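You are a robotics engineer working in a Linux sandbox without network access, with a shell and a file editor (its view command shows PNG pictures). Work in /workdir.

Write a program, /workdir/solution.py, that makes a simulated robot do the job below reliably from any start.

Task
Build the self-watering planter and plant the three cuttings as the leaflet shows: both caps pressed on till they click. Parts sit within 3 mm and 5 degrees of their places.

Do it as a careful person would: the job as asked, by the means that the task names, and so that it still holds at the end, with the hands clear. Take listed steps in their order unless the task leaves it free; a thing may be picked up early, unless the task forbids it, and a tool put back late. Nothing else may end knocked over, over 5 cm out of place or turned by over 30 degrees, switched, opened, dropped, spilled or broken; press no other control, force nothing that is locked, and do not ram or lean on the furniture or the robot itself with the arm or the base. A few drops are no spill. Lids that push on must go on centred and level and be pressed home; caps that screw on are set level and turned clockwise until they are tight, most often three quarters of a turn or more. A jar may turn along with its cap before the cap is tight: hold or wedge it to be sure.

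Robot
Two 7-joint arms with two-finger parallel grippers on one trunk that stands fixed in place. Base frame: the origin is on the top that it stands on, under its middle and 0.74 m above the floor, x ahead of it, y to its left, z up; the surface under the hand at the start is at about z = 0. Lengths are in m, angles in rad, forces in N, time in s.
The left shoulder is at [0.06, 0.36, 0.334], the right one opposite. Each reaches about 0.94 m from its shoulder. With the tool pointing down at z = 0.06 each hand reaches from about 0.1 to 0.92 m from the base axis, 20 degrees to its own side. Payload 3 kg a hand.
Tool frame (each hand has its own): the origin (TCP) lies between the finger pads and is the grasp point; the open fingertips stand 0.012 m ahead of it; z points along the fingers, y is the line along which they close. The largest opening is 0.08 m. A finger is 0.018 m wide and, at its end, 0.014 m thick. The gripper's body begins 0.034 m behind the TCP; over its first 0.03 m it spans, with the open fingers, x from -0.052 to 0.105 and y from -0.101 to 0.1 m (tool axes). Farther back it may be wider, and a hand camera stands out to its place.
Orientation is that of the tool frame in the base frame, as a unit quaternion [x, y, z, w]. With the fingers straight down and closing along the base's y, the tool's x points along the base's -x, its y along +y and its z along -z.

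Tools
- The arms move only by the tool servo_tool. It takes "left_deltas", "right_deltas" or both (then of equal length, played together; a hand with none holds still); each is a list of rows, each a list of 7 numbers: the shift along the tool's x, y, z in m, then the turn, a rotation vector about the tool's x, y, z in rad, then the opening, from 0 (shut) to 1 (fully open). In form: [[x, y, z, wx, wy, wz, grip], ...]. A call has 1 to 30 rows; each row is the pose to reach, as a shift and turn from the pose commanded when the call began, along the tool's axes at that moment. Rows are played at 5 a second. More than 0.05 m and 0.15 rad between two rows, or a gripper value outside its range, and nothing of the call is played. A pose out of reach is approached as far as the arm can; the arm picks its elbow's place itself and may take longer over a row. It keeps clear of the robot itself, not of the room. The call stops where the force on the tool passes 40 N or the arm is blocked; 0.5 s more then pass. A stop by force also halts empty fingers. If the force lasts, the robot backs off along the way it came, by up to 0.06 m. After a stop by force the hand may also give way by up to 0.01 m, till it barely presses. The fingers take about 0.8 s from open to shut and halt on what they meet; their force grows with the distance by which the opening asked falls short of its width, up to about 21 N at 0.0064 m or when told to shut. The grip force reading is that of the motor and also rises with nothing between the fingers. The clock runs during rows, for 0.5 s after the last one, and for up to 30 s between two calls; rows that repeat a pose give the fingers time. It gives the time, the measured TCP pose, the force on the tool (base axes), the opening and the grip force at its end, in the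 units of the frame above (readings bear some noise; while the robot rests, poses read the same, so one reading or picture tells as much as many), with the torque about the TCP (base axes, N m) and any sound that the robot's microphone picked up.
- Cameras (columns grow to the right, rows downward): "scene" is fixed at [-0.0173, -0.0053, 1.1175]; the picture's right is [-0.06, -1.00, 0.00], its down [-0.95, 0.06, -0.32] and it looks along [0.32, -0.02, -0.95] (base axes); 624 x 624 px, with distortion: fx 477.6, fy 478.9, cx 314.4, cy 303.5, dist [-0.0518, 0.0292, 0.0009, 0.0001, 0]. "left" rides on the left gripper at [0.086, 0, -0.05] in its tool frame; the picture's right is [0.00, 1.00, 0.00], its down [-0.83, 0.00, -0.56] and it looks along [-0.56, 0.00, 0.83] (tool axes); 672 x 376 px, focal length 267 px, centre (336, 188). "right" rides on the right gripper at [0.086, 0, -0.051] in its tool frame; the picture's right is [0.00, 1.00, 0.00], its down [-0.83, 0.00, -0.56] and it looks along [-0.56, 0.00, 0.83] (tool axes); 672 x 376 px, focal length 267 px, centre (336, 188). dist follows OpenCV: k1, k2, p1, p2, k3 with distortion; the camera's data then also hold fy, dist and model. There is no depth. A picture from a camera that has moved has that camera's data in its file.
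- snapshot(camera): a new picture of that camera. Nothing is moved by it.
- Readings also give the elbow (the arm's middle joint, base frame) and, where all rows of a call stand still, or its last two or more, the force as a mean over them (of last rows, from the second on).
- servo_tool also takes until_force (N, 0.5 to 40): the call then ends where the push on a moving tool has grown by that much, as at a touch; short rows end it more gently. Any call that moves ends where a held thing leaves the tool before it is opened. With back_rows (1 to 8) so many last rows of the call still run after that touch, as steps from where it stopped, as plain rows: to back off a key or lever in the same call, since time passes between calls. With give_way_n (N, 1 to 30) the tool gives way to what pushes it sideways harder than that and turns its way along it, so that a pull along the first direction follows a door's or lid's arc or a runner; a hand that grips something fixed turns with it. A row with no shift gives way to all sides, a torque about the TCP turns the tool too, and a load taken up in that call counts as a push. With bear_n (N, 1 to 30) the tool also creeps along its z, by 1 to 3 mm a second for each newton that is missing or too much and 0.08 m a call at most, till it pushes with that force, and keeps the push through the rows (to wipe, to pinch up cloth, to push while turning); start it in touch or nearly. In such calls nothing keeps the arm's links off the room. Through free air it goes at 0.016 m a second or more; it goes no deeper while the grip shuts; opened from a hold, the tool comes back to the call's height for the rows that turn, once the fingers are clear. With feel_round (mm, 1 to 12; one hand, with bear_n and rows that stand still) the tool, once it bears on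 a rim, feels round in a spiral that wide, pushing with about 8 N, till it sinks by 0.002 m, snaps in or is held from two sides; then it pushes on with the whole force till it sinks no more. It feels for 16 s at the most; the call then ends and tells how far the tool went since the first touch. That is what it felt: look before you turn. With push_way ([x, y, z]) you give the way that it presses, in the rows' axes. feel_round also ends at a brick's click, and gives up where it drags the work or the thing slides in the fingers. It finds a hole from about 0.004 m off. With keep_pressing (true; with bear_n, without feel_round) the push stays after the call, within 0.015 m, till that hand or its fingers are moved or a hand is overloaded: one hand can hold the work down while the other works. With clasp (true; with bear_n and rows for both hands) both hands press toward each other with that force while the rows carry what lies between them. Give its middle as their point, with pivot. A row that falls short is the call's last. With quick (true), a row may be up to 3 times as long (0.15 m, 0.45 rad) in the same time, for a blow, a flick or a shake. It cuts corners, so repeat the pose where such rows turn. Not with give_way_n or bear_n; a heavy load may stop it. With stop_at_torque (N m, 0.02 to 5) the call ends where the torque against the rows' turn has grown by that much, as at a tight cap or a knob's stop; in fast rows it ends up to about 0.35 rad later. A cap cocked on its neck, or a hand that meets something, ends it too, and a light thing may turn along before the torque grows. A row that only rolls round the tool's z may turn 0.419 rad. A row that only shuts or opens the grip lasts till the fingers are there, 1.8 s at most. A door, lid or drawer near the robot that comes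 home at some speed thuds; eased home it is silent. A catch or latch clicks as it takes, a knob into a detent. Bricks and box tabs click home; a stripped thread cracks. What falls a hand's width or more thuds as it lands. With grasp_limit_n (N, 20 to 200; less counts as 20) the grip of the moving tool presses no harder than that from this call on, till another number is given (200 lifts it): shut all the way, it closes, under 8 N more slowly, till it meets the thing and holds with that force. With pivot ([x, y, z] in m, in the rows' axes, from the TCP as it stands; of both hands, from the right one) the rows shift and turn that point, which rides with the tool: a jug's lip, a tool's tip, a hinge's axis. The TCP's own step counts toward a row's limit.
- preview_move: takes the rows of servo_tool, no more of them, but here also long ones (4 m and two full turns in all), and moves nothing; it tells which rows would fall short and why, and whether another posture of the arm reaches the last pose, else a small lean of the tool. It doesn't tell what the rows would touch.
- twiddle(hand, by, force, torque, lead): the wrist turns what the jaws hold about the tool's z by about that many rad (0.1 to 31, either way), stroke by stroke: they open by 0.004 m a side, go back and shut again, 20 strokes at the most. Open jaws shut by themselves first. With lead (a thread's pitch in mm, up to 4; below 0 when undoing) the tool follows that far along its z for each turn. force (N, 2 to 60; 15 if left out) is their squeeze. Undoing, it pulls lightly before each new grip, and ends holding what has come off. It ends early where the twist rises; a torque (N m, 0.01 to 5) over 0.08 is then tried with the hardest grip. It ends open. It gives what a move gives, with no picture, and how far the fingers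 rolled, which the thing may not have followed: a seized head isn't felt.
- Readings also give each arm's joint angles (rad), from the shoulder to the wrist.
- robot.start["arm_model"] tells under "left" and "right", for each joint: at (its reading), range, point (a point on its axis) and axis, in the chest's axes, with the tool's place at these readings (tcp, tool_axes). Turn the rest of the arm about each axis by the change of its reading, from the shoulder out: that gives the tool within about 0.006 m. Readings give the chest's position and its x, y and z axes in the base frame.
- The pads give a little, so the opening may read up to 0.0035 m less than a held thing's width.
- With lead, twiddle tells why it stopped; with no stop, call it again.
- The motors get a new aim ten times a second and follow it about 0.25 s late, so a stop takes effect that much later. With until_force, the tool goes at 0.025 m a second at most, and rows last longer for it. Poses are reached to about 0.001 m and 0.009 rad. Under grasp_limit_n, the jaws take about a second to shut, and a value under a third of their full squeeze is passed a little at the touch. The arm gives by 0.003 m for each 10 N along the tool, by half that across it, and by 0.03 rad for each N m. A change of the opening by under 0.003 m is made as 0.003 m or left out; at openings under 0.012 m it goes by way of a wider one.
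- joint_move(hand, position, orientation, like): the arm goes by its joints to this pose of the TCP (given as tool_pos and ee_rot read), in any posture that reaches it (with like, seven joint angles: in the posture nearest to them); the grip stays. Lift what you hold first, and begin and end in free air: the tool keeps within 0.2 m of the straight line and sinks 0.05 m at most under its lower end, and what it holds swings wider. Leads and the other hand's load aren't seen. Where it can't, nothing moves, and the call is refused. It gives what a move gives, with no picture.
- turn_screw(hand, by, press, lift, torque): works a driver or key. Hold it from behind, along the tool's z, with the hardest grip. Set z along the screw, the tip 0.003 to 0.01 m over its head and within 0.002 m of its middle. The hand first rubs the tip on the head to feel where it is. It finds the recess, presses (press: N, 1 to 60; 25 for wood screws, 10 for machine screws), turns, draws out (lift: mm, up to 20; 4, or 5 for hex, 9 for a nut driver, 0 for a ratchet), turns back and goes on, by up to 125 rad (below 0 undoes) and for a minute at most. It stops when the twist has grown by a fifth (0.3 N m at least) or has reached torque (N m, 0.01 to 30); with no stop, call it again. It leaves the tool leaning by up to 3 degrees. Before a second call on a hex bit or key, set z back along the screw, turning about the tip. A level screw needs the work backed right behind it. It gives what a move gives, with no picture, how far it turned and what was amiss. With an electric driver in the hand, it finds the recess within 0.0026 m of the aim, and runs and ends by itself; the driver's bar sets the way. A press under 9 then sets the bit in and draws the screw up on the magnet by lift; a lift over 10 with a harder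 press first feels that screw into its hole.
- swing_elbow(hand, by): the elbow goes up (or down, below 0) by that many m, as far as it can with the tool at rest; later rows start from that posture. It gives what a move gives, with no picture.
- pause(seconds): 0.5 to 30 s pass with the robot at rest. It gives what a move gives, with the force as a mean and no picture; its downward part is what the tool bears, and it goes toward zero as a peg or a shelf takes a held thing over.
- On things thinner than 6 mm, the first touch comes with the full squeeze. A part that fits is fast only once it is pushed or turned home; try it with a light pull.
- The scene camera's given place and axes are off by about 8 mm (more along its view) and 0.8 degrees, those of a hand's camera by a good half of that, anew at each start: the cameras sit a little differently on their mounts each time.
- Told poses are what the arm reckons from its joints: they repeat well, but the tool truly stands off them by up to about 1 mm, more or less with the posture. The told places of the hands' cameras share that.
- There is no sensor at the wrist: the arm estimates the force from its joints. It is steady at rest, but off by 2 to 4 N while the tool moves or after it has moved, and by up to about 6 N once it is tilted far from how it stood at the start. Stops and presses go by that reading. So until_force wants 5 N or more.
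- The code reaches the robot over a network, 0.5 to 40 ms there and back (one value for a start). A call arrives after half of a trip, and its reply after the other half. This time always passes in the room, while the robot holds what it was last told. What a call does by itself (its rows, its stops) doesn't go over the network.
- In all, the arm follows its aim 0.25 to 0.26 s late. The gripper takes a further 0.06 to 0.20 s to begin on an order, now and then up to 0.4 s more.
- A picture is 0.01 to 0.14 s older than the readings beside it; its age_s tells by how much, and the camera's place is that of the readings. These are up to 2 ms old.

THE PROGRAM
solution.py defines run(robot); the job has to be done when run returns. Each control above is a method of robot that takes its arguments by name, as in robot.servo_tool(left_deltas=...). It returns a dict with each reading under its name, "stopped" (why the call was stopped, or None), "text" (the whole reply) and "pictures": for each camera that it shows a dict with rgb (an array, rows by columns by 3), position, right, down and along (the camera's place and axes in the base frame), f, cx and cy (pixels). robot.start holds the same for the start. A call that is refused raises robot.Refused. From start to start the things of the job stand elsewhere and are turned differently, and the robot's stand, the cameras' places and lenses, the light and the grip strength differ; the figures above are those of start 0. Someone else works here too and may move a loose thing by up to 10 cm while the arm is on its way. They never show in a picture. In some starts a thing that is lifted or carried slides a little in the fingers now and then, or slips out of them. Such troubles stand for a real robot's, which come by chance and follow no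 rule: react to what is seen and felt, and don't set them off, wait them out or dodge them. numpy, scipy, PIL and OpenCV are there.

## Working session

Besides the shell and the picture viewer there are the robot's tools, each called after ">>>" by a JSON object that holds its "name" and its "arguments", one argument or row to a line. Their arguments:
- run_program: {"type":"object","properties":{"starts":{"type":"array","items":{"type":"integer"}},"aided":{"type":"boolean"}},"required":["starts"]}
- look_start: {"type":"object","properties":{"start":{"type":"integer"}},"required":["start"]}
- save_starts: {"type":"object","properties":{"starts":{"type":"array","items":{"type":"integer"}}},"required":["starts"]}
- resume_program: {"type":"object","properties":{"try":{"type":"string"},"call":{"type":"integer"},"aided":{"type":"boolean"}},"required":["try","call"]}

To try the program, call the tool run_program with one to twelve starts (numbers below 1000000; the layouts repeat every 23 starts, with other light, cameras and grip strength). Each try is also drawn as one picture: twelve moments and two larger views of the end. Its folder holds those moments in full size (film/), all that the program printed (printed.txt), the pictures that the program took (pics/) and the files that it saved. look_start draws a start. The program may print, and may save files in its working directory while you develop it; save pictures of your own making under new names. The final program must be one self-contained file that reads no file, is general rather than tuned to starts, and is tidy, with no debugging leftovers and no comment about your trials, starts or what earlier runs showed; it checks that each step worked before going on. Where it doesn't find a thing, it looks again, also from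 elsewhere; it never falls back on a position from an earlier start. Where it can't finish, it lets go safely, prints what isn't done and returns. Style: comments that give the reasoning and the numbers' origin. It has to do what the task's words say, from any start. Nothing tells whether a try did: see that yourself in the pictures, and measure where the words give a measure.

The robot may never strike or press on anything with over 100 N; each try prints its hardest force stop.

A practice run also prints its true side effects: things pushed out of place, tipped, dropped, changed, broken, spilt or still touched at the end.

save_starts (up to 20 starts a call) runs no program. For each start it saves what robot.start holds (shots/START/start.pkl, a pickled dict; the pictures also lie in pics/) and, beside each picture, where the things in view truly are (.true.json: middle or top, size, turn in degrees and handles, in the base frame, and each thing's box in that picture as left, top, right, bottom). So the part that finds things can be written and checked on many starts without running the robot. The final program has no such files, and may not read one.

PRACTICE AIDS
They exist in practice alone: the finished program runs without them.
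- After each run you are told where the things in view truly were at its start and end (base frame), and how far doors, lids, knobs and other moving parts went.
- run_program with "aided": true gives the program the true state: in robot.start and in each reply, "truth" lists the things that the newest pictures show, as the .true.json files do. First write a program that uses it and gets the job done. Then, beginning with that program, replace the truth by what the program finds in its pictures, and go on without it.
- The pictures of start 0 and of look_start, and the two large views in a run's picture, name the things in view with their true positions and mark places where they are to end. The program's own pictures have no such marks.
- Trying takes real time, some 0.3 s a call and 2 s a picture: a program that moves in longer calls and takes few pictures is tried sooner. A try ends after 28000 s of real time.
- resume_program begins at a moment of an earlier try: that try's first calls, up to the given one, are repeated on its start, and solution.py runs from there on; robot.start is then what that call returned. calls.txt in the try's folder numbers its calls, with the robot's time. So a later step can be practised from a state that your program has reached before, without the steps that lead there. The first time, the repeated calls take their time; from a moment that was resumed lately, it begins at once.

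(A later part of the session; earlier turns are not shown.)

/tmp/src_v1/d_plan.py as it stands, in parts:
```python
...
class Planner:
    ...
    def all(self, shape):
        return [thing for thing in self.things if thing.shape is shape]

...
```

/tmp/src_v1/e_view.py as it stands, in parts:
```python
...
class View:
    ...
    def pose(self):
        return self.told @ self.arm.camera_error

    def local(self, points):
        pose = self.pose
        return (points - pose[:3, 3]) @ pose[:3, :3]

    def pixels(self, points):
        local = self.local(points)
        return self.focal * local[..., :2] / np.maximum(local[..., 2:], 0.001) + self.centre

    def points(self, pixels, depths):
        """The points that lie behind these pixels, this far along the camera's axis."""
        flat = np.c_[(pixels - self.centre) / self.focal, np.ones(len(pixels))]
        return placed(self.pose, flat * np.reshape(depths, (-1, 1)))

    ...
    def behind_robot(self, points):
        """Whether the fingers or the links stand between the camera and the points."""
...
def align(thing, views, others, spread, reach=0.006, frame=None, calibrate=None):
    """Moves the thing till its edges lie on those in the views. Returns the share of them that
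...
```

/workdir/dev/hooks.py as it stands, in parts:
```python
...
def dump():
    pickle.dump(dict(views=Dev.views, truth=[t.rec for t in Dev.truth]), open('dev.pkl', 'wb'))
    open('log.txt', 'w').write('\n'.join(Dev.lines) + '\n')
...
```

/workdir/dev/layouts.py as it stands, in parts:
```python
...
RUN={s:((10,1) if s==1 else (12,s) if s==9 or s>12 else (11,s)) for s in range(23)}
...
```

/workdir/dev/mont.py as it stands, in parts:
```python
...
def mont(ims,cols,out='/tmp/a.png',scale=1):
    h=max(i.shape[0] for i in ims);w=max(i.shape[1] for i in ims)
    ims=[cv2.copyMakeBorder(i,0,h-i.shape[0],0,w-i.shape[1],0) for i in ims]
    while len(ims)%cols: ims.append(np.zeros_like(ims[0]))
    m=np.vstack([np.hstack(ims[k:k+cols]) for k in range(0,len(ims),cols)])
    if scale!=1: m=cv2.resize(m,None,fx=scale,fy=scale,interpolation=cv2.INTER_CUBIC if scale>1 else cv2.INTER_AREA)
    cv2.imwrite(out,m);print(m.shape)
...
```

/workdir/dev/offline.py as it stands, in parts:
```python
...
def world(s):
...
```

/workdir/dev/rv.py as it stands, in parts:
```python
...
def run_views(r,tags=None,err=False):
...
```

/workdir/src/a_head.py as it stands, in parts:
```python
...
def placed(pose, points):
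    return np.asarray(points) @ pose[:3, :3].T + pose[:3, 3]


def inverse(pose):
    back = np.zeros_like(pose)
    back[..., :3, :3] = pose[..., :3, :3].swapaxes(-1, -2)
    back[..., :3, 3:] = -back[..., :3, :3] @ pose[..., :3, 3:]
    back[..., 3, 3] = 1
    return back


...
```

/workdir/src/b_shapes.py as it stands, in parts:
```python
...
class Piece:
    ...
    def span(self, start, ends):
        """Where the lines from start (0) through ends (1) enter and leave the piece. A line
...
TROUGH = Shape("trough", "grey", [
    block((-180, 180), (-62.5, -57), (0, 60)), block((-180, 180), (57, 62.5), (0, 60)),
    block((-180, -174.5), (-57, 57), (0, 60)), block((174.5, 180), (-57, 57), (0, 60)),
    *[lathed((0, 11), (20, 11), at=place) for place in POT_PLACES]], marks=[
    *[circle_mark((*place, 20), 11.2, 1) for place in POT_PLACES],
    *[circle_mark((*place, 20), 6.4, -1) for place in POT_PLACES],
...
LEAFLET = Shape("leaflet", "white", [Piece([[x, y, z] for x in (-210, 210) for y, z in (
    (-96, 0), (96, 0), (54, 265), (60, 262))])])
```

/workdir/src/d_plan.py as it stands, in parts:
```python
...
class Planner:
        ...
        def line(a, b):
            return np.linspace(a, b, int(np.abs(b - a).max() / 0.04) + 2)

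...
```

```bash
cd /workdir; cat src/h_job.py dev/r_aided.py dev/offjob.py dev/hooks.py dev/truth.py dev/layouts.py dev/rv.py dev/show.py dev/offline.py build
```

```text
# ----------------------------------------------------------------------------- the job

class Step:
    """One part's place: on the thing of shape base, at this point (mm) of its frame. From where
    the part first meets its hole or neck it sinks by sink; from above all round it, by depth."""

    def __init__(self, shape, base, at, sink, depth=None):
        self.shape, self.base, self.at = shape, base, np.array(at) * MM
        self.sink, self.depth = sink * MM, (depth or sink) * MM


STEPS = [
    *[Step(WICK, TROUGH, (*place, 8), sink=12, depth=52) for place in POT_PLACES],
    Step(DECK, TROUGH, (0, 0, 53), sink=7),
    Step(FILLER_CAP, DECK, (*FILLER_PLACE, 14), sink=11),
    *[Step(POT, DECK, (*place, -13), sink=25) for place in POT_PLACES],
    Step(TUBE, DECK, (*GAUGE_PLACE, -45), sink=57),
    Step(FLOAT, TUBE, (0, 0, 4), sink=91),
    Step(GAUGE_CAP, TUBE, (0, 0, 87), sink=8, depth=22),
    *[Step(ARCH, DECK, (*place, 12), sink=20) for place in ARCH_PLACES],
    *[Step(CUTTING, DECK, (*place, -9), sink=36) for place in POT_PLACES]]
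CAPS = (FILLER_CAP, GAUGE_CAP)
TOUCH = 6       # N; the force reading strays by up to 4 N while the tool moves


class Builder(Crew):
    """Carries out the steps."""

    def others(self, thing):
        return [other for other in self.planner.things if other is not thing and not other.held]

    def measure(self, thing, views, shift):
        """Fits a thing that rests where it is to the views: it may have slid by about shift, and
        turned accordingly. Returns whether it was found there; if not, it is left as it was."""
        before = thing.pose
        spin = shift / max(thing.shape.extent, 0.02) * bool(thing.shape.turns or tilt_of(before) > 0.2)
        support, count = align(thing, views, self.others(thing), [shift, shift, 0, 0, 0, spin], 1.5 * shift)
        note('  measure', thing.shape.name, support, count, (thing.pose - before)[:3, 3] / MM, 'err', Dev.err(thing))  # DEV
        if support < 0.45 or count < 20:
            thing.pose = before
        return thing.pose is not before

    def measure_hold(self, arm, view):
        """Fits the held thing to the view. Between the flat pads it can only slide along them and
        turn about the line along which they close. Mostly it has not, so that is tried first."""
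        thing = self.load[arm]
        for slide, least in ((0.0005, 0.7), (0.003, 0.55)):
            thing.pose = view.tool @ arm.hold
            spread = [slide, 0.0005, slide, 0.015, 0.01 + 15 * slide, 0.015]
            support, count = align(thing, [view], self.others(thing), spread, 3 * slide, frame=view.tool)
            change = inverse(view.tool) @ thing.pose @ inverse(arm.hold)  # DEV
            note('  hold', slide / MM, support, count, change[:3, 3] / MM, rotation_vector(change[:3, :3]) / DEG, 'err', Dev.err(thing))  # DEV
            if support >= least and count >= 20:
                arm.hold = inverse(view.tool) @ thing.pose
                return True
        thing.pose = view.tool @ arm.hold
        return False

    def lower(self, arm, by, stride, force=TOUCH):
        """Straight down, by stride a row, till the tool is pushed with force. True if it was."""
        count = int(np.ceil(by / stride))
        poses = [moved(arm.aim, -by * k / count * UP) for k in range(1, count + 1)]
        for first in range(0, count, ROWS_PER_CALL):
            if arm.play(poses[first:first + ROWS_PER_CALL], until_force=force):
                return True
        return False

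    def pick(self, plan):
        arm, thing, way = plan.arm, plan.thing, plan.pick
        self.rest(self.planner.other(arm))
        arm.set_opening(way.opening)
        self.travel(arm, way.gate_joints, way.gate)
        hold = inverse(way.goal) @ thing.pose
        Dev.tag = 'pick ' + thing.shape.name  # DEV
        self.measure(thing, [self.look(arm)], 0.003)
        arm.move(moved(thing.pose @ inverse(hold), PICK_LIFT * UP))
        if not self.measure(thing, [self.look(arm)], 0.002):
            raise Trouble(f"the {thing.shape.name} is not where it was")
        goal = thing.pose @ inverse(hold)
        arm.move(moved(goal, PICK_LIFT * UP))
        if self.lower(arm, PICK_LIFT, 0.004, force=8):
            raise Trouble(f"the fingers met something on their way to the {thing.shape.name}")
        arm.set_opening(0)
        note('  width', arm.width / MM)  # DEV
        if not -0.005 < arm.width - plan.grip.width < 0.003:
            raise Trouble(f"the fingers did not close on the {thing.shape.name}")
        # Closing has drawn the grip's point into the middle between the pads.
        hold = inverse(arm.pose) @ thing.pose
        arm.hold = moved(hold, [0, -placed(hold, plan.grip.point)[1], 0])
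        thing.held, self.load[arm] = True, thing
        arm.move(moved(arm.aim, PICK_LIFT * UP), pace=0.2)
        Dev.tag = 'lifted ' + thing.shape.name  # DEV
        self.measure_hold(arm, self.look(arm))
        arm.move(way.gate, pace=0.5)

    def put(self, plan, step=None):
        arm, thing, way = plan.arm, plan.thing, plan.put
        base = step and self.planner.all(step.base)[0]
        sink = step.sink if step else 0
        self.travel(arm, way.gate_joints, way.gate)
        arm.move(way.above, pace=0.5)
        planned = way.goal @ arm.hold

        def goal():
            seat = base.pose @ pose_of(step.at) if step else plan.place.pose
            if thing.shape.turns:
                seat = min((seat @ turn(z=yaw) for yaw in plan.place.yaws),
                           key=lambda pose: np.abs(pose - planned).sum())
                return seat @ inverse(arm.hold)
            # A round thing is only set upright, by the least turn.
            now = way.goal @ arm.hold
            return pose_of(seat[:3, 3]) @ turn(*np.cross(now[:3, 2], UP)) @ pose_of(rotation=now[:3, :3]) @ inverse(arm.hold)

        Dev.tag = 'hover ' + thing.shape.name  # DEV
        for height in (sink + 0.008, sink + 0.003):
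            view = self.look(arm)
            self.measure_hold(arm, view)
            if base:
                self.measure(base, [view], 0.001)
            aim = goal()
            arm.move(moved(aim, arm.pose[2, 3] * UP - aim[2, 3] * UP), moved(aim, height * UP), pace=0.15)
        self.look(arm)  # DEV
        touched = self.lower(arm, 0.006, 0.001) or self.lower(arm, sink + 0.002, 0.0015)
        note('  fed', touched, (arm.pose - aim)[:3, 3] / MM, arm.force)  # DEV
        if sink and arm.pose[2, 3] - aim[2, 3] > sink - 0.003:
            arm.play([arm.aim] * 3, bear_n=8, feel_round=3, push_way=(-arm.aim[2, :3]).tolist())
            note('  felt', (arm.pose - aim)[:3, 3] / MM, arm.force)  # DEV
        if thing.shape in CAPS:
            Dev.tag = 'precap'; self.look(arm)  # DEV
            for force in (10, 20, 28):
                arm.play([arm.aim] * 12, bear_n=force, push_way=(-arm.aim[2, :3]).tolist())
                note('  pressed', force, (arm.pose - aim)[:3, 3] / MM, arm.force, arm.reply['text'][-200:])  # DEV
                if 'click' in arm.reply['text']: break
        Dev.tag = 'seated ' + thing.shape.name  # DEV
        self.measure_hold(arm, self.look(arm))
        arm.set_opening(way.opening)
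        thing.held, self.load[arm] = False, None
        thing.pose = aim @ arm.hold
        arm.move(moved(arm.aim, (way.above[2, 3] - arm.aim[2, 3]) * UP), pace=0.3)
        Dev.tag = 'left ' + thing.shape.name  # DEV
        self.measure(thing, [self.look(arm)], 0.001)
        note('  TRUE', Dev.rec(thing))  # DEV
        arm.move(way.gate)

    def fit(self, step):
        planner = self.planner
        while True:
            place = Place(planner.all(step.base)[0].pose @ pose_of(step.at), step.depth, step.shape.turns)
            loose = [thing for thing in planner.all(step.shape) if not thing.fitted]
            plan = (cheapest(planner.transfer(thing, place, 3.5) for thing in loose)
                    or cheapest(planner.first_move(thing, place) for thing in loose))
            if not plan:
                raise Trouble(f"no grip for the {step.shape.name}")
            note('PLAN', step.shape.name, plan.arm.side, plan.thing.middle / MM, Dev.pit(plan.pick), Dev.pit(plan.put), plan.cost, plan.place is place)  # DEV
            self.pick(plan)
            self.put(plan, step if plan.place is place else None)
            if plan.place is place:
                plan.thing.fitted = True
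                return
def run(robot):
    c = Builder(Spy(robot)); P = c.planner; Dev.things = lambda: P.things
    try:
        for a in c.arms: a.move(moved(a.aim, [0, 0, max(0.01, .4 - a.aim[2, 3])]))
        A = [t for t in Dev.truth if t.shape is ARCH]; yt = round((np.mean([t.middle[1] for t in A]) + .345) / .1) * .1
        P.table = np.array([[-.1, yt - .645], [.727, yt + .665]]); P.fence = P.table + [[-.35, -.15], [.025, .15]]
        tc = np.array([.295, yt, 0]); V = {}
        for a in c.arms:
            sg = np.sign(a.base[1]); Dev.tag = 'survey'
            for x, y in [(.47, .38), (.33, .12), (.33, .38)]: c.look_from(a, [x, sg * y, .45], 0, (20 if x > .4 else 34) * DEG)
            Dev.tag = 'calib'
            V[a] = [c.look_from(a, tc + d, yaw * DEG, pitch * DEG) for d, yaw, pitch in [([0, 0, .32], 0, 34), ([-.1, -.05 * sg, .3], 0, 8), ([.0, -.13 * sg, .3], 50 * sg, 15), ([.0, .13 * sg, .3], -50 * sg, 15), ([.09, 0, .33], 0, 50)]]
        P.things = [Thing(t.shape, t.pose) for t in Dev.truth]
        if not P.all(BOARD):
            A = P.all(ARCH); p = A[0].pose.copy(); p[:3, 3] = (A[0].pose[:3, 3] + A[1].pose[:3, 3]) / 2 * [1, 1, 0]; P.things.append(Thing(BOARD, p @ pose_of([0, -.085, 0])))
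        if not P.all(TROUGH): P.things.append(Thing(TROUGH, pose_of(tc) @ turn(z=-90 * DEG)))
        if not P.all(LEAFLET): P.things.append(Thing(LEAFLET, pose_of([.665, yt - .03, 0]) @ turn(z=-90 * DEG)))
        P.table[1, 0] = .777; P.fence[1, 0] = .8
        tr = P.all(TROUGH)[0]
        for a in c.arms:
            for reach in (.008, .003): r = align(tr, list(filter(None, V[a])), c.others(tr), [.003, .003, 0, 0, 0, .02], reach, calibrate=a)
            note('calib', a.side, r, a.camera_error[:3, 3] / MM, tr.pose[:3, 3] / MM)
        for step in STEPS: c.fit(step)
        for a in c.arms: c.rest(a)
    except Exception: note(traceback.format_exc())
    dump(); print(Dev.lines[-1][-600:])
from offline import *
def do(P,m,tag,t1):
    a=m.arm;o=P.other(a);r0=P.route(o,m.aside) if np.abs(o.joints-m.aside).max()>.01 else 1;o.joints=m.aside;a.width=m.grip.width+TAKING
    t2=time.time();r1=P.route(a,m.pick.gate_joints);a.joints=m.pick.gate_joints;m.thing.held=True;a.width=m.grip.width;k=m.thing.shape.skin
    r2=P.route(a,m.put.gate_joints,[placed(m.hold,k[::len(k)//150+1])]);a.joints=m.put.gate_joints;m.thing.held=False
    m.thing.pose=m.put.goal@m.hold
    return f"{m.thing.shape.name.split()[-1][:3]}{tag}:{desc(m)}"+''.join(f' !R{i}' for i,r in enumerate((r0,r1,r2)) if r is None)+(f'({t2-t1:.0f}+{time.time()-t2:.0f}s)' if time.time()-t1>8 else '')
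for s in map(int,sys.argv[1:]):
    P=world(s);out=[];t0=time.time()
    G={TROUGH:P.all(TROUGH)[0].pose};ghosts=[]
    for st in STEPS: G[st.shape]=G[st.base]@pose_of(st.at);ghosts.append(Thing(st.shape,G[st.shape]))
    for st in STEPS:
        sh=st.shape;place=Place(P.all(st.base)[0].pose@pose_of(st.at),st.depth+HOVER,sh.turns)
        if sh is DECK:
            for t in list(P.things):
                ks=[k for k,x in enumerate(STEPS) if x.shape is t.shape]
                if ks and not t.fitted and t.shape.stands and t.shape is not DECK and (np.abs(placed(inverse(G[TROUGH]),t.middle)[:2])<[.33,.21]).all():
                    k=ks[0];t1=time.time();m=P.early_move(t,Place(ghosts[k].pose,STEPS[k].depth+HOVER,t.shape.turns),ghosts[:ks[-1]],[o for o in P.things if o.shape in [x.shape for x in STEPS[:k]]])
                    if m: out.append(do(P,m,'^',t1))
        for n in range(6):
            c=[t for t in P.all(sh) if not t.fitted];t1=time.time();m=P.next_move(c,place)
            if not m: out.append(f'\n  !!NO {sh.name} {(c[0].middle*1e3).round()} {time.time()-t1:.0f}s\n');c[0].pose=place.pose;c[0].fitted=True;break
            out.append(do(P,m,'' if m.place is place else '*',t1))
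            if m.place is place: m.thing.fitted=True;break
    print(s,f'{time.time()-t0:.0f}s',' '.join(out).replace('g0=','='),flush=True)


# ---- dev hooks
import pickle, time, traceback
np.set_printoptions(suppress=True, precision=1, linewidth=170)
class Dev:
    truth = []; views = []; lines = []; robot = None; tag = ''; last = None; t = 0
def note(*a):
    Dev.lines.append(f'[{Dev.t:.0f}s #{Dev.robot.n}] ' + ' '.join(f'{x:.2f}' if isinstance(x, float) else str(x) for x in a))
def absorb(reply):
    for t in reply.get('truth') or []:
        if t['name'] in NAMES:
            n = thing_of(t); n.rec = t
            Dev.truth = [o for o in Dev.truth if not (o.shape is n.shape and np.linalg.norm(o.middle - n.middle) < .012)] + [n]
class Spy:
    def __init__(s, r): s.r = r; s.start = r.start; s.Refused = r.Refused; s.n = 0; Dev.robot = s; absorb(r.start)
    def __getattr__(s, name):
        def call(**k):
            s.n += 1
            try: o = getattr(s.r, name)(**k)
            except s.r.Refused as e:
                note('REFUSED', name, str(e)[:160]); raise
            Dev.t = o.get('time_s', Dev.t)
            if name == 'snapshot': Dev.last = o; absorb(o)
            if o.get('stopped') and 'until_force' not in k: note('STOP', name, o['stopped'][:140])
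            if name != 'preview_move' and 'out of reach' in o['text']: note('SHORT', o['text'][o['text'].index('out of reach') - 60:][:200].replace('\n', ' '))
            if o.get('sound'): note('SOUND', o['sound'])
            return o
        return call
_view_init = View.__init__
def _spy_view(self, arm, picture, balls, held=None):
    _view_init(self, arm, picture, balls, held)
    self.n = Dev.robot.n; self.truth = Dev.last.get('truth')
    Dev.views.append(dict(n=self.n, side=arm.side, pic={k: v for k, v in picture.items() if k != 'rgb'}, pose=arm.pose.copy(), width=arm.width, balls=balls.astype(np.float32), truth=self.truth, tag=Dev.tag,
                          held=held and held.shape.name, hold=arm.hold.copy(), mount=arm.mount.copy(), err=arm.camera_error.copy(), things=[(t.shape.name, t.pose.copy(), t.fitted, t.held) for t in getattr(Dev, 'things', lambda: [])()]))
View.__init__ = _spy_view
def dump():
    pickle.dump(dict(views=Dev.views, truth=[t.rec for t in Dev.truth]), open('dev.pkl', 'wb'))
    open('log.txt', 'w').write('\n'.join(Dev.lines) + '\n')
def _near(thing):
    c = [thing_of(t) for t in (Dev.last.get('truth') or []) if NAMES.get(t['name']) is thing.shape]; r = [t for t in (Dev.last.get('truth') or []) if NAMES.get(t['name']) is thing.shape]
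    if not c: return None, None
    k = int(np.argmin([np.linalg.norm(t.middle - thing.middle) for t in c])); return c[k], r[k]
def _err(thing):
    t, r = _near(thing)
    return None if t is None else f"{(thing.middle - t.middle) / MM} tilt {tilt_of(thing.pose) / DEG:.1f}/{r['tilt']}" + (f" yaw {yaw_of(thing.pose) / DEG:.1f}/{r['yaw']}" if thing.shape.turns else '')
def _rec(thing):
    t, r = _near(thing)
    return r and (r['centre'], r['foot_top_z'], r['tilt'], r['yaw'])
Dev.err = _err; Dev.rec = _rec
Dev.pit = lambda w: f"p{np.degrees(np.arctan2(np.hypot(*w.goal[:2, 2]) * np.sign(w.goal[2, 0]), -w.goal[2, 2])):.0f}y{np.degrees(np.arctan2(-w.goal[0, 1], w.goal[1, 1])):.0f}"
# truth records -> Things (needs the solution's names in its globals)
NAMES={'planter deck':DECK,'wick':WICK,'inner pot':POT,'pothos cutting':CUTTING,'gauge tube':TUBE,'gauge float':FLOAT,'cane arch':ARCH,'filler cap':FILLER_CAP,'gauge cap':GAUGE_CAP,'leaflet':LEAFLET,'planter trough':TROUGH,'parts board':BOARD}
def thing_of(t):
    sh=NAMES[t['name']];c=np.array(t['centre'],float)
    if sh in(LEAFLET,BOARD,TROUGH): return Thing(sh,pose_of([c[0],c[1],0])@turn(z=t['yaw']*DEG))
    if sh is WICK and t['tilt']>80: t=dict(t,yaw=t['yaw']+90)
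    return Thing(sh,pose_of(c)@turn(z=t['yaw']*DEG)@turn(y=t['tilt']*DEG)@pose_of(-sh.middle))
# merged truth per layout
from rv import *
sys.path.insert(0,'/workdir');import tab
RUN={s:((10,1) if s==1 else (12,s) if s==9 or s>12 else (11,s)) for s in range(23)}
def recs(s):
    T=list(pickle.load(open(rundir(RUN[s])+'/dev.pkl','rb'))['truth'])
    for k in (s,s+23,s+46):
        if os.path.exists(f'/workdir/shots/{k}'):
            for t in tab.things(k):
                if t['name'] in NAMES and not any(o['name']==t['name'] and np.linalg.norm(np.subtract(o['centre'],t['centre']))<.012 for o in T): T.append(t)
    return T
if __name__=='__main__':
    from collections import Counter
    want={'planter deck':1,'wick':3,'inner pot':3,'pothos cutting':3,'gauge tube':1,'gauge float':1,'cane arch':2,'filler cap':1,'gauge cap':1,'leaflet':1,'planter trough':1,'parts board':1}
    for s in range(23):
        T=recs(s);c=Counter(t['name'] for t in T)
        print(s,len(T),{k:c[k]-v for k,v in want.items() if c[k]!=v},[(t['name'],t['tilt']) for t in T if t['tilt']>2 and t['name']!='gauge cap'])
# load the views of a run
from load import *
from mont import *
from oldviews import draw,ortho
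exec(open('/workdir/dev/truth.py').read())
SH={s.name:s for s in NAMES.values()}
class FA:
    def __init__(s,side): s.side=side;s.camera_error=np.eye(4);s.width=.08;s.pose=np.eye(4);s.hold=np.eye(4);s.mount=pose_of([.0863,.0003,-.0506],np.array([[0,1,0],[-.8261,0,-.5635],[-.5635,0,.8261]]).T)
def rundir(r): return glob.glob(f"/workdir/runs/{int(r):03d}_*" if isinstance(r,int) else f"/workdir/runs/{r[0]:03d}_start{r[1]}")[0]
def run_views(r,tags=None,err=False):
    D=rundir(r);d=pickle.load(open(D+'/dev.pkl','rb'));A={s:FA(s) for s in('left','right')};V=[]
    F=sorted((f for f in glob.glob(D+'/pics/*.png') if not os.path.basename(f).startswith('000') and 'scene' not in f),key=lambda f:int(os.path.basename(f).split('_')[0]))[-len(d['views']):]
    for e,f in zip(d['views'],F):
        if tags and not any(t in e['tag'] for t in tags): continue
        a=A[e['side']];a.width=e['width'];a.hold=e['hold'];a.mount=e.get('mount',a.mount)
        if err: a.camera_error=e['err']
        pic=dict(e['pic'],rgb=cv2.imread(f)[...,::-1].copy())
        v=View(a,pic,e['balls'],e['held'] and Thing(SH[e['held']],np.eye(4)));v.e=e;v.tag=e['tag'];v.n=e['n'];V.append(v)
        v.things=[]
        for n,p,f,h in e['things']: t=Thing(SH[n],p);t.fitted=f;t.held=h;v.things.append(t)
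    return V,A,[thing_of(t) for t in d['truth']]
# ./py dev/show.py run start tagsubstr|#n,n [scale] [x0,y0,x1,y1] : views with the model edges of the map as it was at the NEXT view
from rv import *
r=(int(sys.argv[1]),int(sys.argv[2]));key=sys.argv[3];sc=int(sys.argv[4]) if len(sys.argv)>4 else 2
box=tuple(map(int,sys.argv[5].split(','))) if len(sys.argv)>5 and sys.argv[5]!='-' else None
cols=int(sys.argv[6]) if len(sys.argv)>6 else 3
V,A,T=run_views(r,err=True);ims=[]
for k,v in enumerate(V):
    if (key[0]=='#' and str(v.n) in key[1:].split(',')) or (key[0]!='#' and key in v.tag):
        v.arm.camera_error=v.e['err']
        th=[t for t in v.things if not t.held]
        if v.held:
            nx=V[k+1].e if k+1<len(V) and V[k+1].e['held'] else v.e
            th.append(Thing(v.held.shape,v.tool@nx['hold']))
        im=draw(v,[] if os.environ.get('RAW') else [t for t in th if t.shape not in(LEAFLET,)],sc,box);cv2.putText(im,f'{v.n} {v.tag}',(3,14),0,.5,(0,255,255));ims.append(im)
mont(ims,cols)
from layouts import *
class FR: pass
def world(s):
    T=[thing_of(t) for t in recs(s)]
    has=lambda sh:[t for t in T if t.shape is sh]
    A=has(ARCH)
    if not has(BOARD):
        p=A[0].pose.copy();p[:3,3]=(A[0].pose[:3,3]+A[1].pose[:3,3])/2*[1,1,0];T.append(Thing(BOARD,p@pose_of([0,-.085,0])))
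    yt=round((has(BOARD)[0].pose[1,3]+.345)/.1)*.1
    if not has(TROUGH): T.append(Thing(TROUGH,pose_of([.245 if s==9 else .295,yt,0])@turn(z=-90*DEG)))
    if not has(LEAFLET): T.append(Thing(LEAFLET,pose_of([.665,yt-.03,0])@turn(z=-90*DEG)))
    r=FR();r.start=pickle.load(open(f'/workdir/shots/{s}/start.pkl','rb'))
    arms=[Arm(r,'left'),Arm(r,'right')];P=Planner(arms);P.things=T
    P.table=np.array([[-.1,yt-.645],[.727 if s==9 else .777,yt+.665]]);P.fence=P.table+[[-.35,-.15],[.025,.15]]
    for a in arms:a.joints=P.rest(a)
    return P
def pit(w): return round(np.degrees(np.arccos(-w.goal[2,2]))*np.sign(w.goal[2,0]+1e-9))
def desc(m): return m and f"{m.arm.side[0]}{pit(m.pick)}/{pit(m.put)}g{m.thing.shape.grips.index(m.grip)}={m.cost:.1f}"
if __name__=='__main__':
  for a in sys.argv[1:]:
    s,x,y=map(int,a.split(','));P=world(s);t=min(P.things,key=lambda t:np.linalg.norm(t.middle[:2]-np.array([x,y])*MM));out=[]
    for k in range(3): t0=time.time();m=P.transfer(t);out+=[desc(m),f'{time.time()-t0:.1f}s']
    print(a,t.shape.name,*out,flush=True)
#!/bin/bash
# ./build            final solution.py
# ./build dev/x.py   sources + dev hooks + that runner
cd /workdir
if [ -z "$1" ]; then cat src/*.py | sed '/# DEV$/d' > solution.py; else cat src/*.py dev/truth.py dev/hooks.py "$@" > solution.py; fi
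python3 -c "import ast;ast.parse(open('solution.py').read())" && wc -l solution.py
```

View /workdir/start0/pics/000_scene.png

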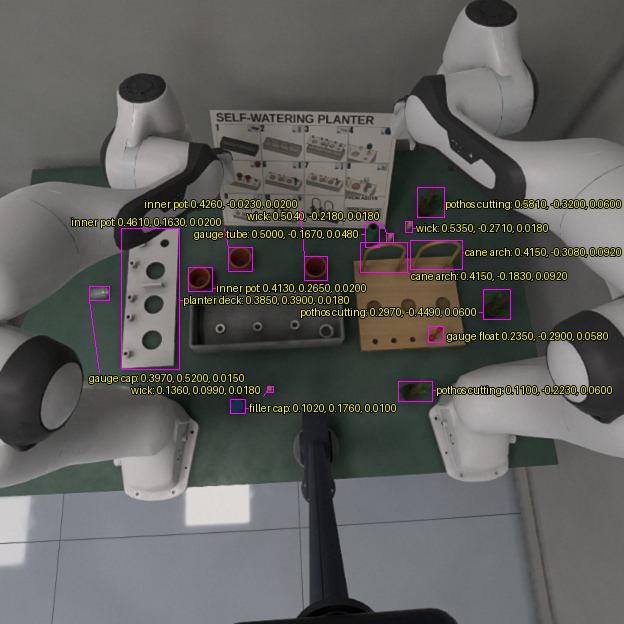

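```bash
cd /workdir; cat dev/oldviews.py dev/mont.py dev/load.py dev/r_survey.py; RAW=1 ./py dev/show.py 11 0 survey 1 - 3; ls runs/011_start0 runs/011_start0/pics | head -50
```

```text
from load import *
from mont import *
class FakeArm:
    def __init__(s): s.camera_error=np.eye(4);s.width=.08;s.pose=np.eye(4);s.hold=np.eye(4);s.mount=pose_of([.0863,.0003,-.0506],np.array([[0,1,0],[-.8261,0,-.5635],[-.5635,0,.8261]]).T)
def old(fn,arm):
    d=pickle.load(open(fn,'rb'));arm.pose=pose_of(d['p'],d['R']) if 'p' in d else d['pose'];v=View(arm,d['pic'],np.array([[0,0,-5,.01]]));v.truth=d.get('truth');return v
def draw(v,things,sc=3,box=None,others=(),g=.8):
    im=cv2.resize(np.clip(255*(v.rgb[...,::-1]/255.)**g,0,255).astype(np.uint8),None,fx=sc,fy=sc,interpolation=cv2.INTER_CUBIC);U=[]
    for t in things:
        P,N,B=v.edges_of(t,list(others))
        for u,n in zip((v.pixels(P)+.5)*sc-.5,N):
            cv2.circle(im,tuple(int(round(a)) for a in u),0 if sc<5 else 1,(0,0,255),-1);U.append(u)
    if box=='auto' and U:
        U=np.array(U);a=(U.min(0)-12*sc).clip(0).astype(int);b=(U.max(0)+12*sc).astype(int);return im[a[1]:b[1],a[0]:b[0]]
    return im if box in(None,'auto') else im[box[1]*sc:box[3]*sc,box[0]*sc:box[2]*sc]
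def ortho(v,pose,z,xs,ys,res=.0004):
    X,Y=np.meshgrid(np.arange(xs[0],xs[1],res),np.arange(ys[1],ys[0],-res));P=placed(pose,np.dstack([X,Y,0*X+z]))
    return v.sample(v.rgb,v.pixels(P))[...,::-1].copy()
import cv2,numpy as np,sys
def mont(ims,cols,out='/tmp/a.png',scale=1):
    h=max(i.shape[0] for i in ims);w=max(i.shape[1] for i in ims)
    ims=[cv2.copyMakeBorder(i,0,h-i.shape[0],0,w-i.shape[1],0) for i in ims]
    while len(ims)%cols: ims.append(np.zeros_like(ims[0]))
    m=np.vstack([np.hstack(ims[k:k+cols]) for k in range(0,len(ims),cols)])
    if scale!=1: m=cv2.resize(m,None,fx=scale,fy=scale,interpolation=cv2.INTER_CUBIC if scale>1 else cv2.INTER_AREA)
    cv2.imwrite(out,m);print(m.shape)
def bright(i,g=1.5): return np.clip(255*(i/255.)**(1/g),0,255).astype(np.uint8)
import glob,pickle,sys,os,time
for _f in sorted(glob.glob('/workdir/src/*.py')): exec(compile(open(_f).read(),_f,'exec'))
np.set_printoptions(suppress=True,precision=2,linewidth=170)
def run(robot):
    c = Crew(Spy(robot)); P = c.planner
    try:
        for a in c.arms: a.move(moved(a.aim, [0, 0, max(0.01, .4 - a.aim[2, 3])]))
        for a in c.arms:
            sg = np.sign(a.base[1]); Dev.tag = 'survey'
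            for x, y in [(.47, .38), (.47, .12), (.33, .12), (.33, .38)]: c.look_from(a, [x, sg * y, .45], 0, (20 if x > .4 else 34) * DEG) or note('no view', x, y)
            T = [t for t in Dev.truth if t.shape is TROUGH]
            if not T: note('no trough in truth'); A = [t for t in Dev.truth if t.shape is ARCH]; yt = round((np.mean([t.middle[1] for t in A]) + .345) / .1) * .1; tc = np.array([.295, yt, 0])
            else: tc = T[0].pose[:3, 3]; yt = tc[1]
            P.table = np.array([[-.1, yt - .645], [.727, yt + .665]]); P.fence = P.table + [[-.35, -.15], [.025, .15]]
            if abs(P.table[int(sg > 0), 1]) > .6:
                for x in (.33, .47): c.look_from(a, [x, sg * min(.64, abs(P.table[int(sg > 0), 1]) - .08), .45], 0, (20 if x > .4 else 34) * DEG) or note('no outer view', x)
            Dev.tag = 'calib'
            for d, yaw, pitch in [([0, 0, .32], 0, 34), ([-.1, -.05 * sg, .3], 0, 8), ([.0, -.13 * sg, .3], 50 * sg, 15), ([.0, .13 * sg, .3], -50 * sg, 15), ([.09, 0, .33], 0, 50)]:
                c.look_from(a, tc + d, yaw * DEG, pitch * DEG) or note('no calib view', a.side, d)
    except Exception: note(traceback.format_exc())
    dump(); print(len(Dev.lines), len(Dev.views), len(Dev.truth))
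(1504, 2016, 3)
runs/011_start0:
calls.txt
dev.pkl
film
film.png
log.txt
pics
printed.txt
solution.py

runs/011_start0/pics:
000_left.json
000_left.png
000_right.json
000_right.png
000_scene.json
000_scene.png
006_left.json
006_left.png
008_left.json
008_left.png
013_left.json
013_left.png
018_left.json
018_left.png
023_left.json
023_left.png
025_left.json
025_left.png
030_left.json
030_left.png
035_left.json
035_left.png
040_left.json
040_left.png
042_left.json
042_left.png
049_right.json
049_right.png
051_right.json
051_right.png
056_right.json
056_right.png
061_right.json
061_right.png
066_right.json
066_right.png
068_right.json
068_right.png
070_right.json
```

View /tmp/a.png

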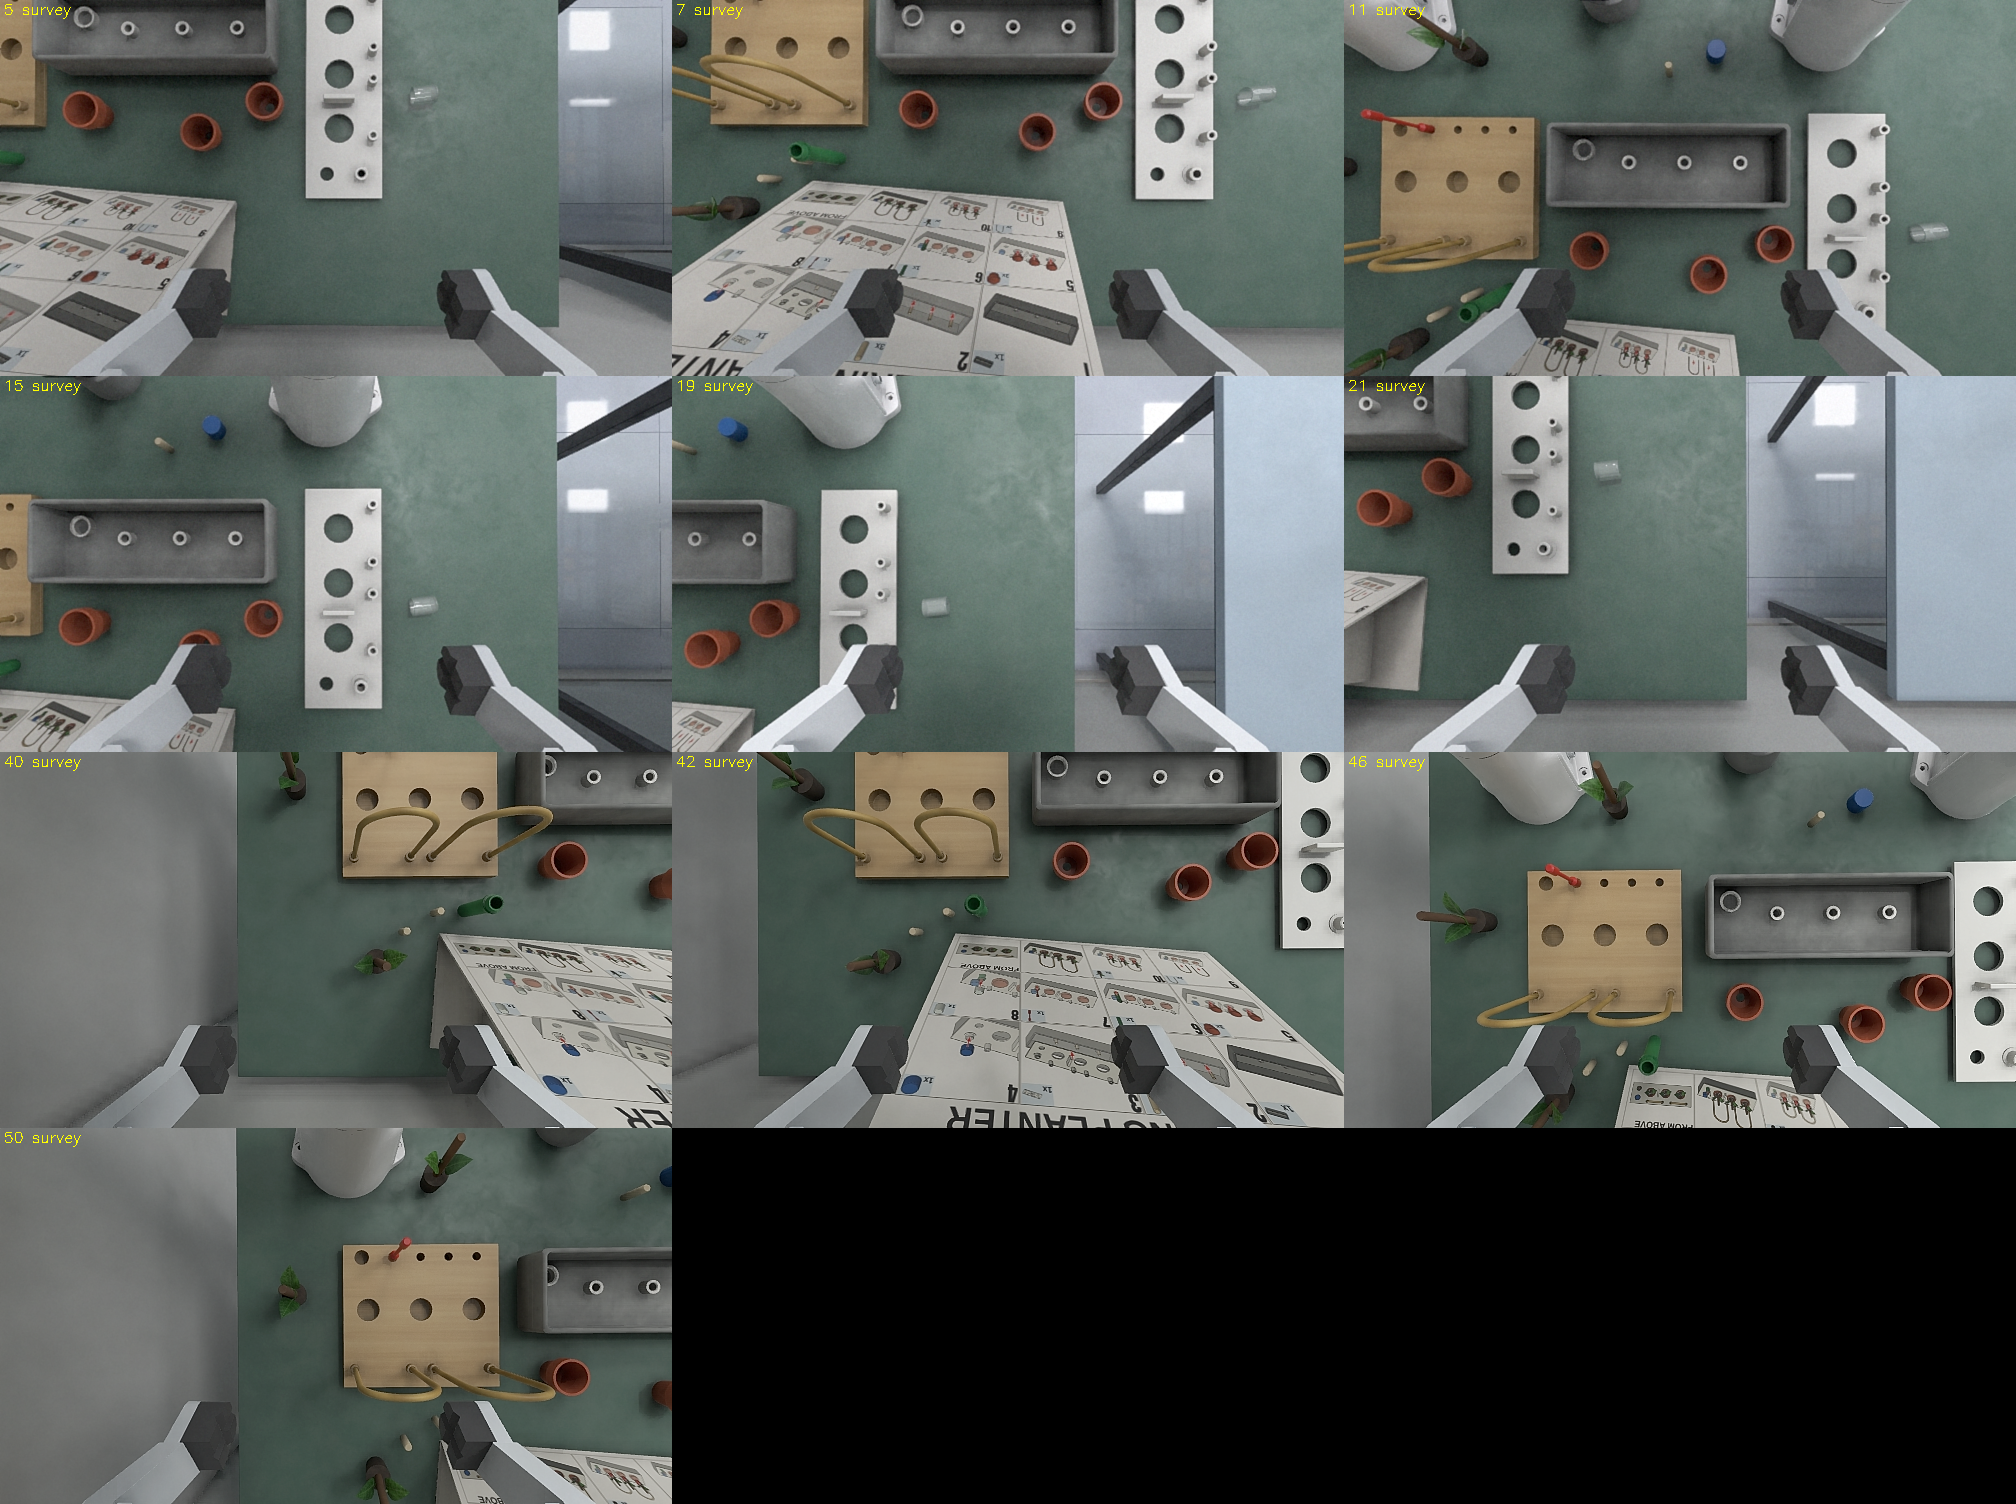

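```bash
cd /workdir; export OMP_NUM_THREADS=1 OPENBLAS_NUM_THREADS=1
cat > dev/colstat.py <<'EOF'
# per-pixel labels from truth (after calibrating on truth) -> /tmp/col.pkl
from offline import *
def depth_maps(v,things,step=1):
    H,W=v.rgb.shape[:2];D=np.full((H,W),9.,np.float32);L=np.full((H,W),-1);eye=v.pose[:3,3];names=[]
    for t in things:
        back=inverse(t.pose)
        for p in t.shape.pieces:
            c=placed(t.pose,p.corners)
            if (v.local(c)[:,2]<.02).all(): continue
            u=v.pixels(c);a=np.floor(u.min(0)).clip(0,[W,H]).astype(int);b=np.ceil(u.max(0)+1).clip(0,[W,H]).astype(int)
            if (b<=a).any(): continue
            X,Y=np.meshgrid(np.arange(a[0],b[0]),np.arange(a[1],b[1]));px=np.c_[X.ravel(),Y.ravel()]
            en,le=p.span(placed(back,eye),placed(back,v.points(px,1.)))
            ok=(en<le)&(en<D[px[:,1],px[:,0]])&(en>0);D[px[ok,1],px[ok,0]]=en[ok];names.append(p.colour or ('leaflet' if t.shape is LEAFLET else t.shape.colour));L[px[ok,1],px[ok,0]]=len(names)-1
    return D,np.array(names+['table'])[L]
out=[]
for s in range(23):
    V,A,_=run_views(RUN[s]);P=world(s);T=P.things;tr=P.all(TROUGH)[0]
    for side,a in A.items():
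        VV=[v for v in V if v.arm is a and v.tag=='calib']
        for reach in(.008,.003): r=align(tr,VV,[t for t in T if t is not tr],[.003,.003,0,0,0,.02],reach,calibrate=a)
    for k,v in enumerate(V):
        D,L=depth_maps(v,T);H,W=D.shape;X,Y=np.meshgrid(np.arange(W),np.arange(H));px=np.c_[X.ravel(),Y.ravel()]
        eye=v.pose[:3,3];ray=v.points(px,1.)-eye;d=np.minimum(-eye[2]/np.minimum(ray[:,2],-1e-3),D.ravel());pts=eye+ray*d[:,None]
        ok=~v.behind_robot(pts)&(pts[:,:2]>P.table[0]+[.1,.02]).all(1)&(pts[:,:2]<P.table[1]-.02).all(1);ok=ok.reshape(H,W)
        ok=cv2.erode(ok.astype(np.uint8),np.ones((15,15)))>0
        rec={}
        for n in np.unique(L):
            m=(cv2.erode((L==n).astype(np.uint8),np.ones((7,7) if n=='table' else (3,3)))>0)&ok
            if m.sum()>5:
                c=cv2.GaussianBlur(v.rgb,(0,0),.7)[m];rec[n]=c[np.random.permutation(len(c))[:1500 if n=='table' else 300]]
        out.append((s,v.arm.side,v.tag,rec,v.rgb[330:350,130:170].reshape(-1,3).mean(0)))
pickle.dump(out,open('/tmp/col.pkl','wb'))
EOF
time ./py dev/colstat.py
cat > /tmp/c1.py <<'EOF'
import pickle,numpy as np
np.set_printoptions(suppress=True,precision=2,linewidth=170)
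O=pickle.load(open('/tmp/col.pkl','rb'))
for s in range(0,23,2):
  for side in('left','right'):
    M=np.array([np.median(r['table'],0) for a,b,t,r,f in O if a==s and b==side and 'table' in r]);W=np.vstack([r['white'] for a,b,t,r,f in O if a==s and b==side and 'white' in r] or [np.zeros((1,3))])
    print(s,side[0],np.median(M,0),M[:,1],np.median(W,0))
EOF
python3 /tmp/c1.py
```

```text
0 l [62.75 77.   70.5 ] [80. 88. 76. 78. 87. 87. 68. 69. 71. 68.] [178. 178. 176.]
0 r [59.5 74.  67. ] [66. 62. 74. 63. 75. 74. 76. 74.] [196. 196. 191.]
2 l [53. 67. 64.] [78. 65. 67. 79. 87. 83. 61. 65. 66. 61. 75.] [179. 184. 189.]
2 r [58.5 71.  66.5] [65. 65. 74. 67. 80. 85. 68. 81.] [201.  199.  197.5]
4 l [64.  83.5 81. ] [ 98. 100.  83.  86.  84.  84.  81.  81.  73.  81.] [201. 209. 215.]
4 r [49.  61.5 62. ] [55. 60. 61. 60. 65. 66. 62. 71.] [175. 180. 191.]
6 l [69.  88.5 82. ] [ 97.   95.   85.   89.   93.  105.   88.   69.   83.   86.5] [202. 210. 207.]
6 r [51.5 67.  66.5] [59. 76. 65. 61. 77. 69. 62. 75.] [170.  179.5 188. ]
8 l [62.5 75.  70. ] [80.  77.  73.  69.  78.  78.  72.5 63.  73.  79. ] [175. 170. 169.]
8 r [58.5 72.  68.5] [72. 65. 73. 74. 61. 69. 74. 76. 71. 72.] [188. 189. 191.]
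10 l [68. 86. 80.] [108.   80.   88.  112.  107.  111.   77.   79.5  83.   83.   86. ] [221. 227. 226.]
10 r [64.5 84.  79.5] [74. 79. 83. 86. 77. 98. 85. 90.] [225. 237. 237.]
12 l [61.5 79.  81.5] [79. 90. 82. 82. 88. 72. 77. 70. 79. 79.] [185. 193. 208.]
12 r [61.25 78.5  79.  ] [73. 71. 80. 66. 80. 74. 80. 88. 77. 88.] [198. 207. 217.]
14 l [65. 83. 76.] [95. 83. 89. 76. 83. 87. 83. 73. 71. 79. 86.] [195. 200. 196.]
14 r [51. 67. 61.] [59. 60. 66. 61. 67. 74. 72. 69. 67.] [173. 181. 176.]
16 l [ 83. 100.  96.] [112. 118. 108.  98. 117. 113.  89.  85.  99. 100.  96.] [243. 245. 250.]
16 r [69.  85.5 80. ] [ 82.   89.   84.   86.   85.5 103.   85.   89.   85. ] [212. 216. 218.]
18 l [60. 78. 76.] [89.  84.5 70.  80.  78.  78.  78.  67.  63.  66.5 65. ] [168. 170. 177.]
18 r [55. 73. 74.] [74. 66. 71. 71. 74. 71. 79. 79. 73. 71. 81.] [187. 197. 211.]
20 l [66. 83. 75.] [104.5  78.   83.   91.  100.   98.   82.5  71.   68.   77.   89. ] [203. 205. 200.]
20 r [79. 95. 87.] [ 89.  86.  98.  93.  89. 104.  99.  95. 104.] [242. 242. 235.]
22 l [61.  75.5 70. ] [87.  75.  75.5 89.  95.  87.  69.  72.  72.  66.  78. ] [201. 201. 198.]
22 r [52. 65. 62.] [63. 61. 63. 65. 63. 69. 70. 68. 71.] [195. 196. 199.]
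real	4m11.759s
user	2m56.341s
sys	1m9.470s
```

```bash
cd /workdir; cat > /tmp/c2.py <<'EOF'
import pickle,numpy as np,cv2
np.set_printoptions(suppress=True,precision=2,linewidth=170)
O=pickle.load(open('/tmp/col.pkl','rb'))
ref={}
for s in range(23):
  for side in('left','right'):
    ref[s,side]=np.median(np.vstack([r['table'] for a,b,t,r,f in O if a==s and b==side and 'table' in r]),0)
def feat(c,g):
    c=np.log((c/g*[62,78,73])+12);return np.c_[c.mean(1),c[:,0]-c[:,1],c[:,2]-c[:,1]]
C={}
for s,side,t,r,f in O:
    for n,c in r.items(): C.setdefault(n,[]).append(feat(c.astype(float),ref[s,side]))
ims=[]
for n,F in sorted(C.items()):
    F=np.vstack(F);print(f'{n:8s}',len(F),np.percentile(F,[5,50,95],axis=0).T.ravel())
    t=[]
    for (i,j,ri,rj) in((1,2,(-1,1.3),(-1,1)),(1,0,(-1,1.3),(3,5.7))):
        h=np.histogram2d(F[:,j],F[:,i],bins=(150,200),range=(rj,ri))[0][::-1];h=(255*(h/h.max())**.4).astype(np.uint8);h=cv2.cvtColor(h,cv2.COLOR_GRAY2BGR);cv2.line(h,(87,0),(87,149),(0,0,120));
        if j==2: cv2.line(h,(0,75),(199,75),(0,0,120))
        t.append(cv2.copyMakeBorder(h,1,1,1,1,0,value=(90,90,0)))
    t=np.vstack(t);cv2.putText(t,n,(3,14),0,.5,(0,255,255));ims.append(t)
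import sys;sys.path.insert(0,'dev');from mont import mont;mont(ims,7)
EOF
python3 /tmp/c2.py
```

```text
blue     55452 [ 3.41  4.46  4.96 -0.59 -0.41 -0.2   0.26  0.4   0.5 ]
brown    105175 [ 3.12  3.72  4.15 -0.11  0.06  0.22 -0.32 -0.1  -0.04]
cane     99825 [ 4.09  4.4   4.78  0.13  0.18  0.21 -0.57 -0.5  -0.36]
clay     131844 [ 3.15  3.85  4.58  0.36  0.61  0.81 -0.31 -0.24 -0.09]
clear    56263 [ 4.62  4.9   5.18 -0.15 -0.1  -0.06 -0.03 -0.01  0.01]
cream    77031 [ 3.9   4.62  5.12 -0.06  0.04  0.07 -0.2  -0.16 -0.12]
green    54805 [ 3.14  3.83  4.24 -0.82 -0.68 -0.41 -0.52 -0.45 -0.27]
grey     133862 [ 3.61  4.32  4.86 -0.07 -0.03  0.   -0.07 -0.01  0.01]
leaf     76301 [ 3.45  3.92  4.45 -0.48 -0.36 -0.05 -0.73 -0.48 -0.14]
leaflet  106500 [ 4.21  5.05  5.28 -0.06 -0.01  0.03 -0.08 -0.03 -0.  ]
red      25458 [ 3.67  4.09  4.66  0.53  0.95  1.13 -0.34 -0.21 -0.02]
table    670500 [ 3.99  4.42  4.8  -0.25 -0.2  -0.03 -0.09 -0.06  0.  ]
white    115903 [ 4.15  5.3   5.5  -0.17 -0.02 -0.   -0.05 -0.01  0.01]
wood     116301 [ 4.14  4.76  4.96  0.12  0.15  0.18 -0.32 -0.29 -0.22]
(608, 1414, 3)
```

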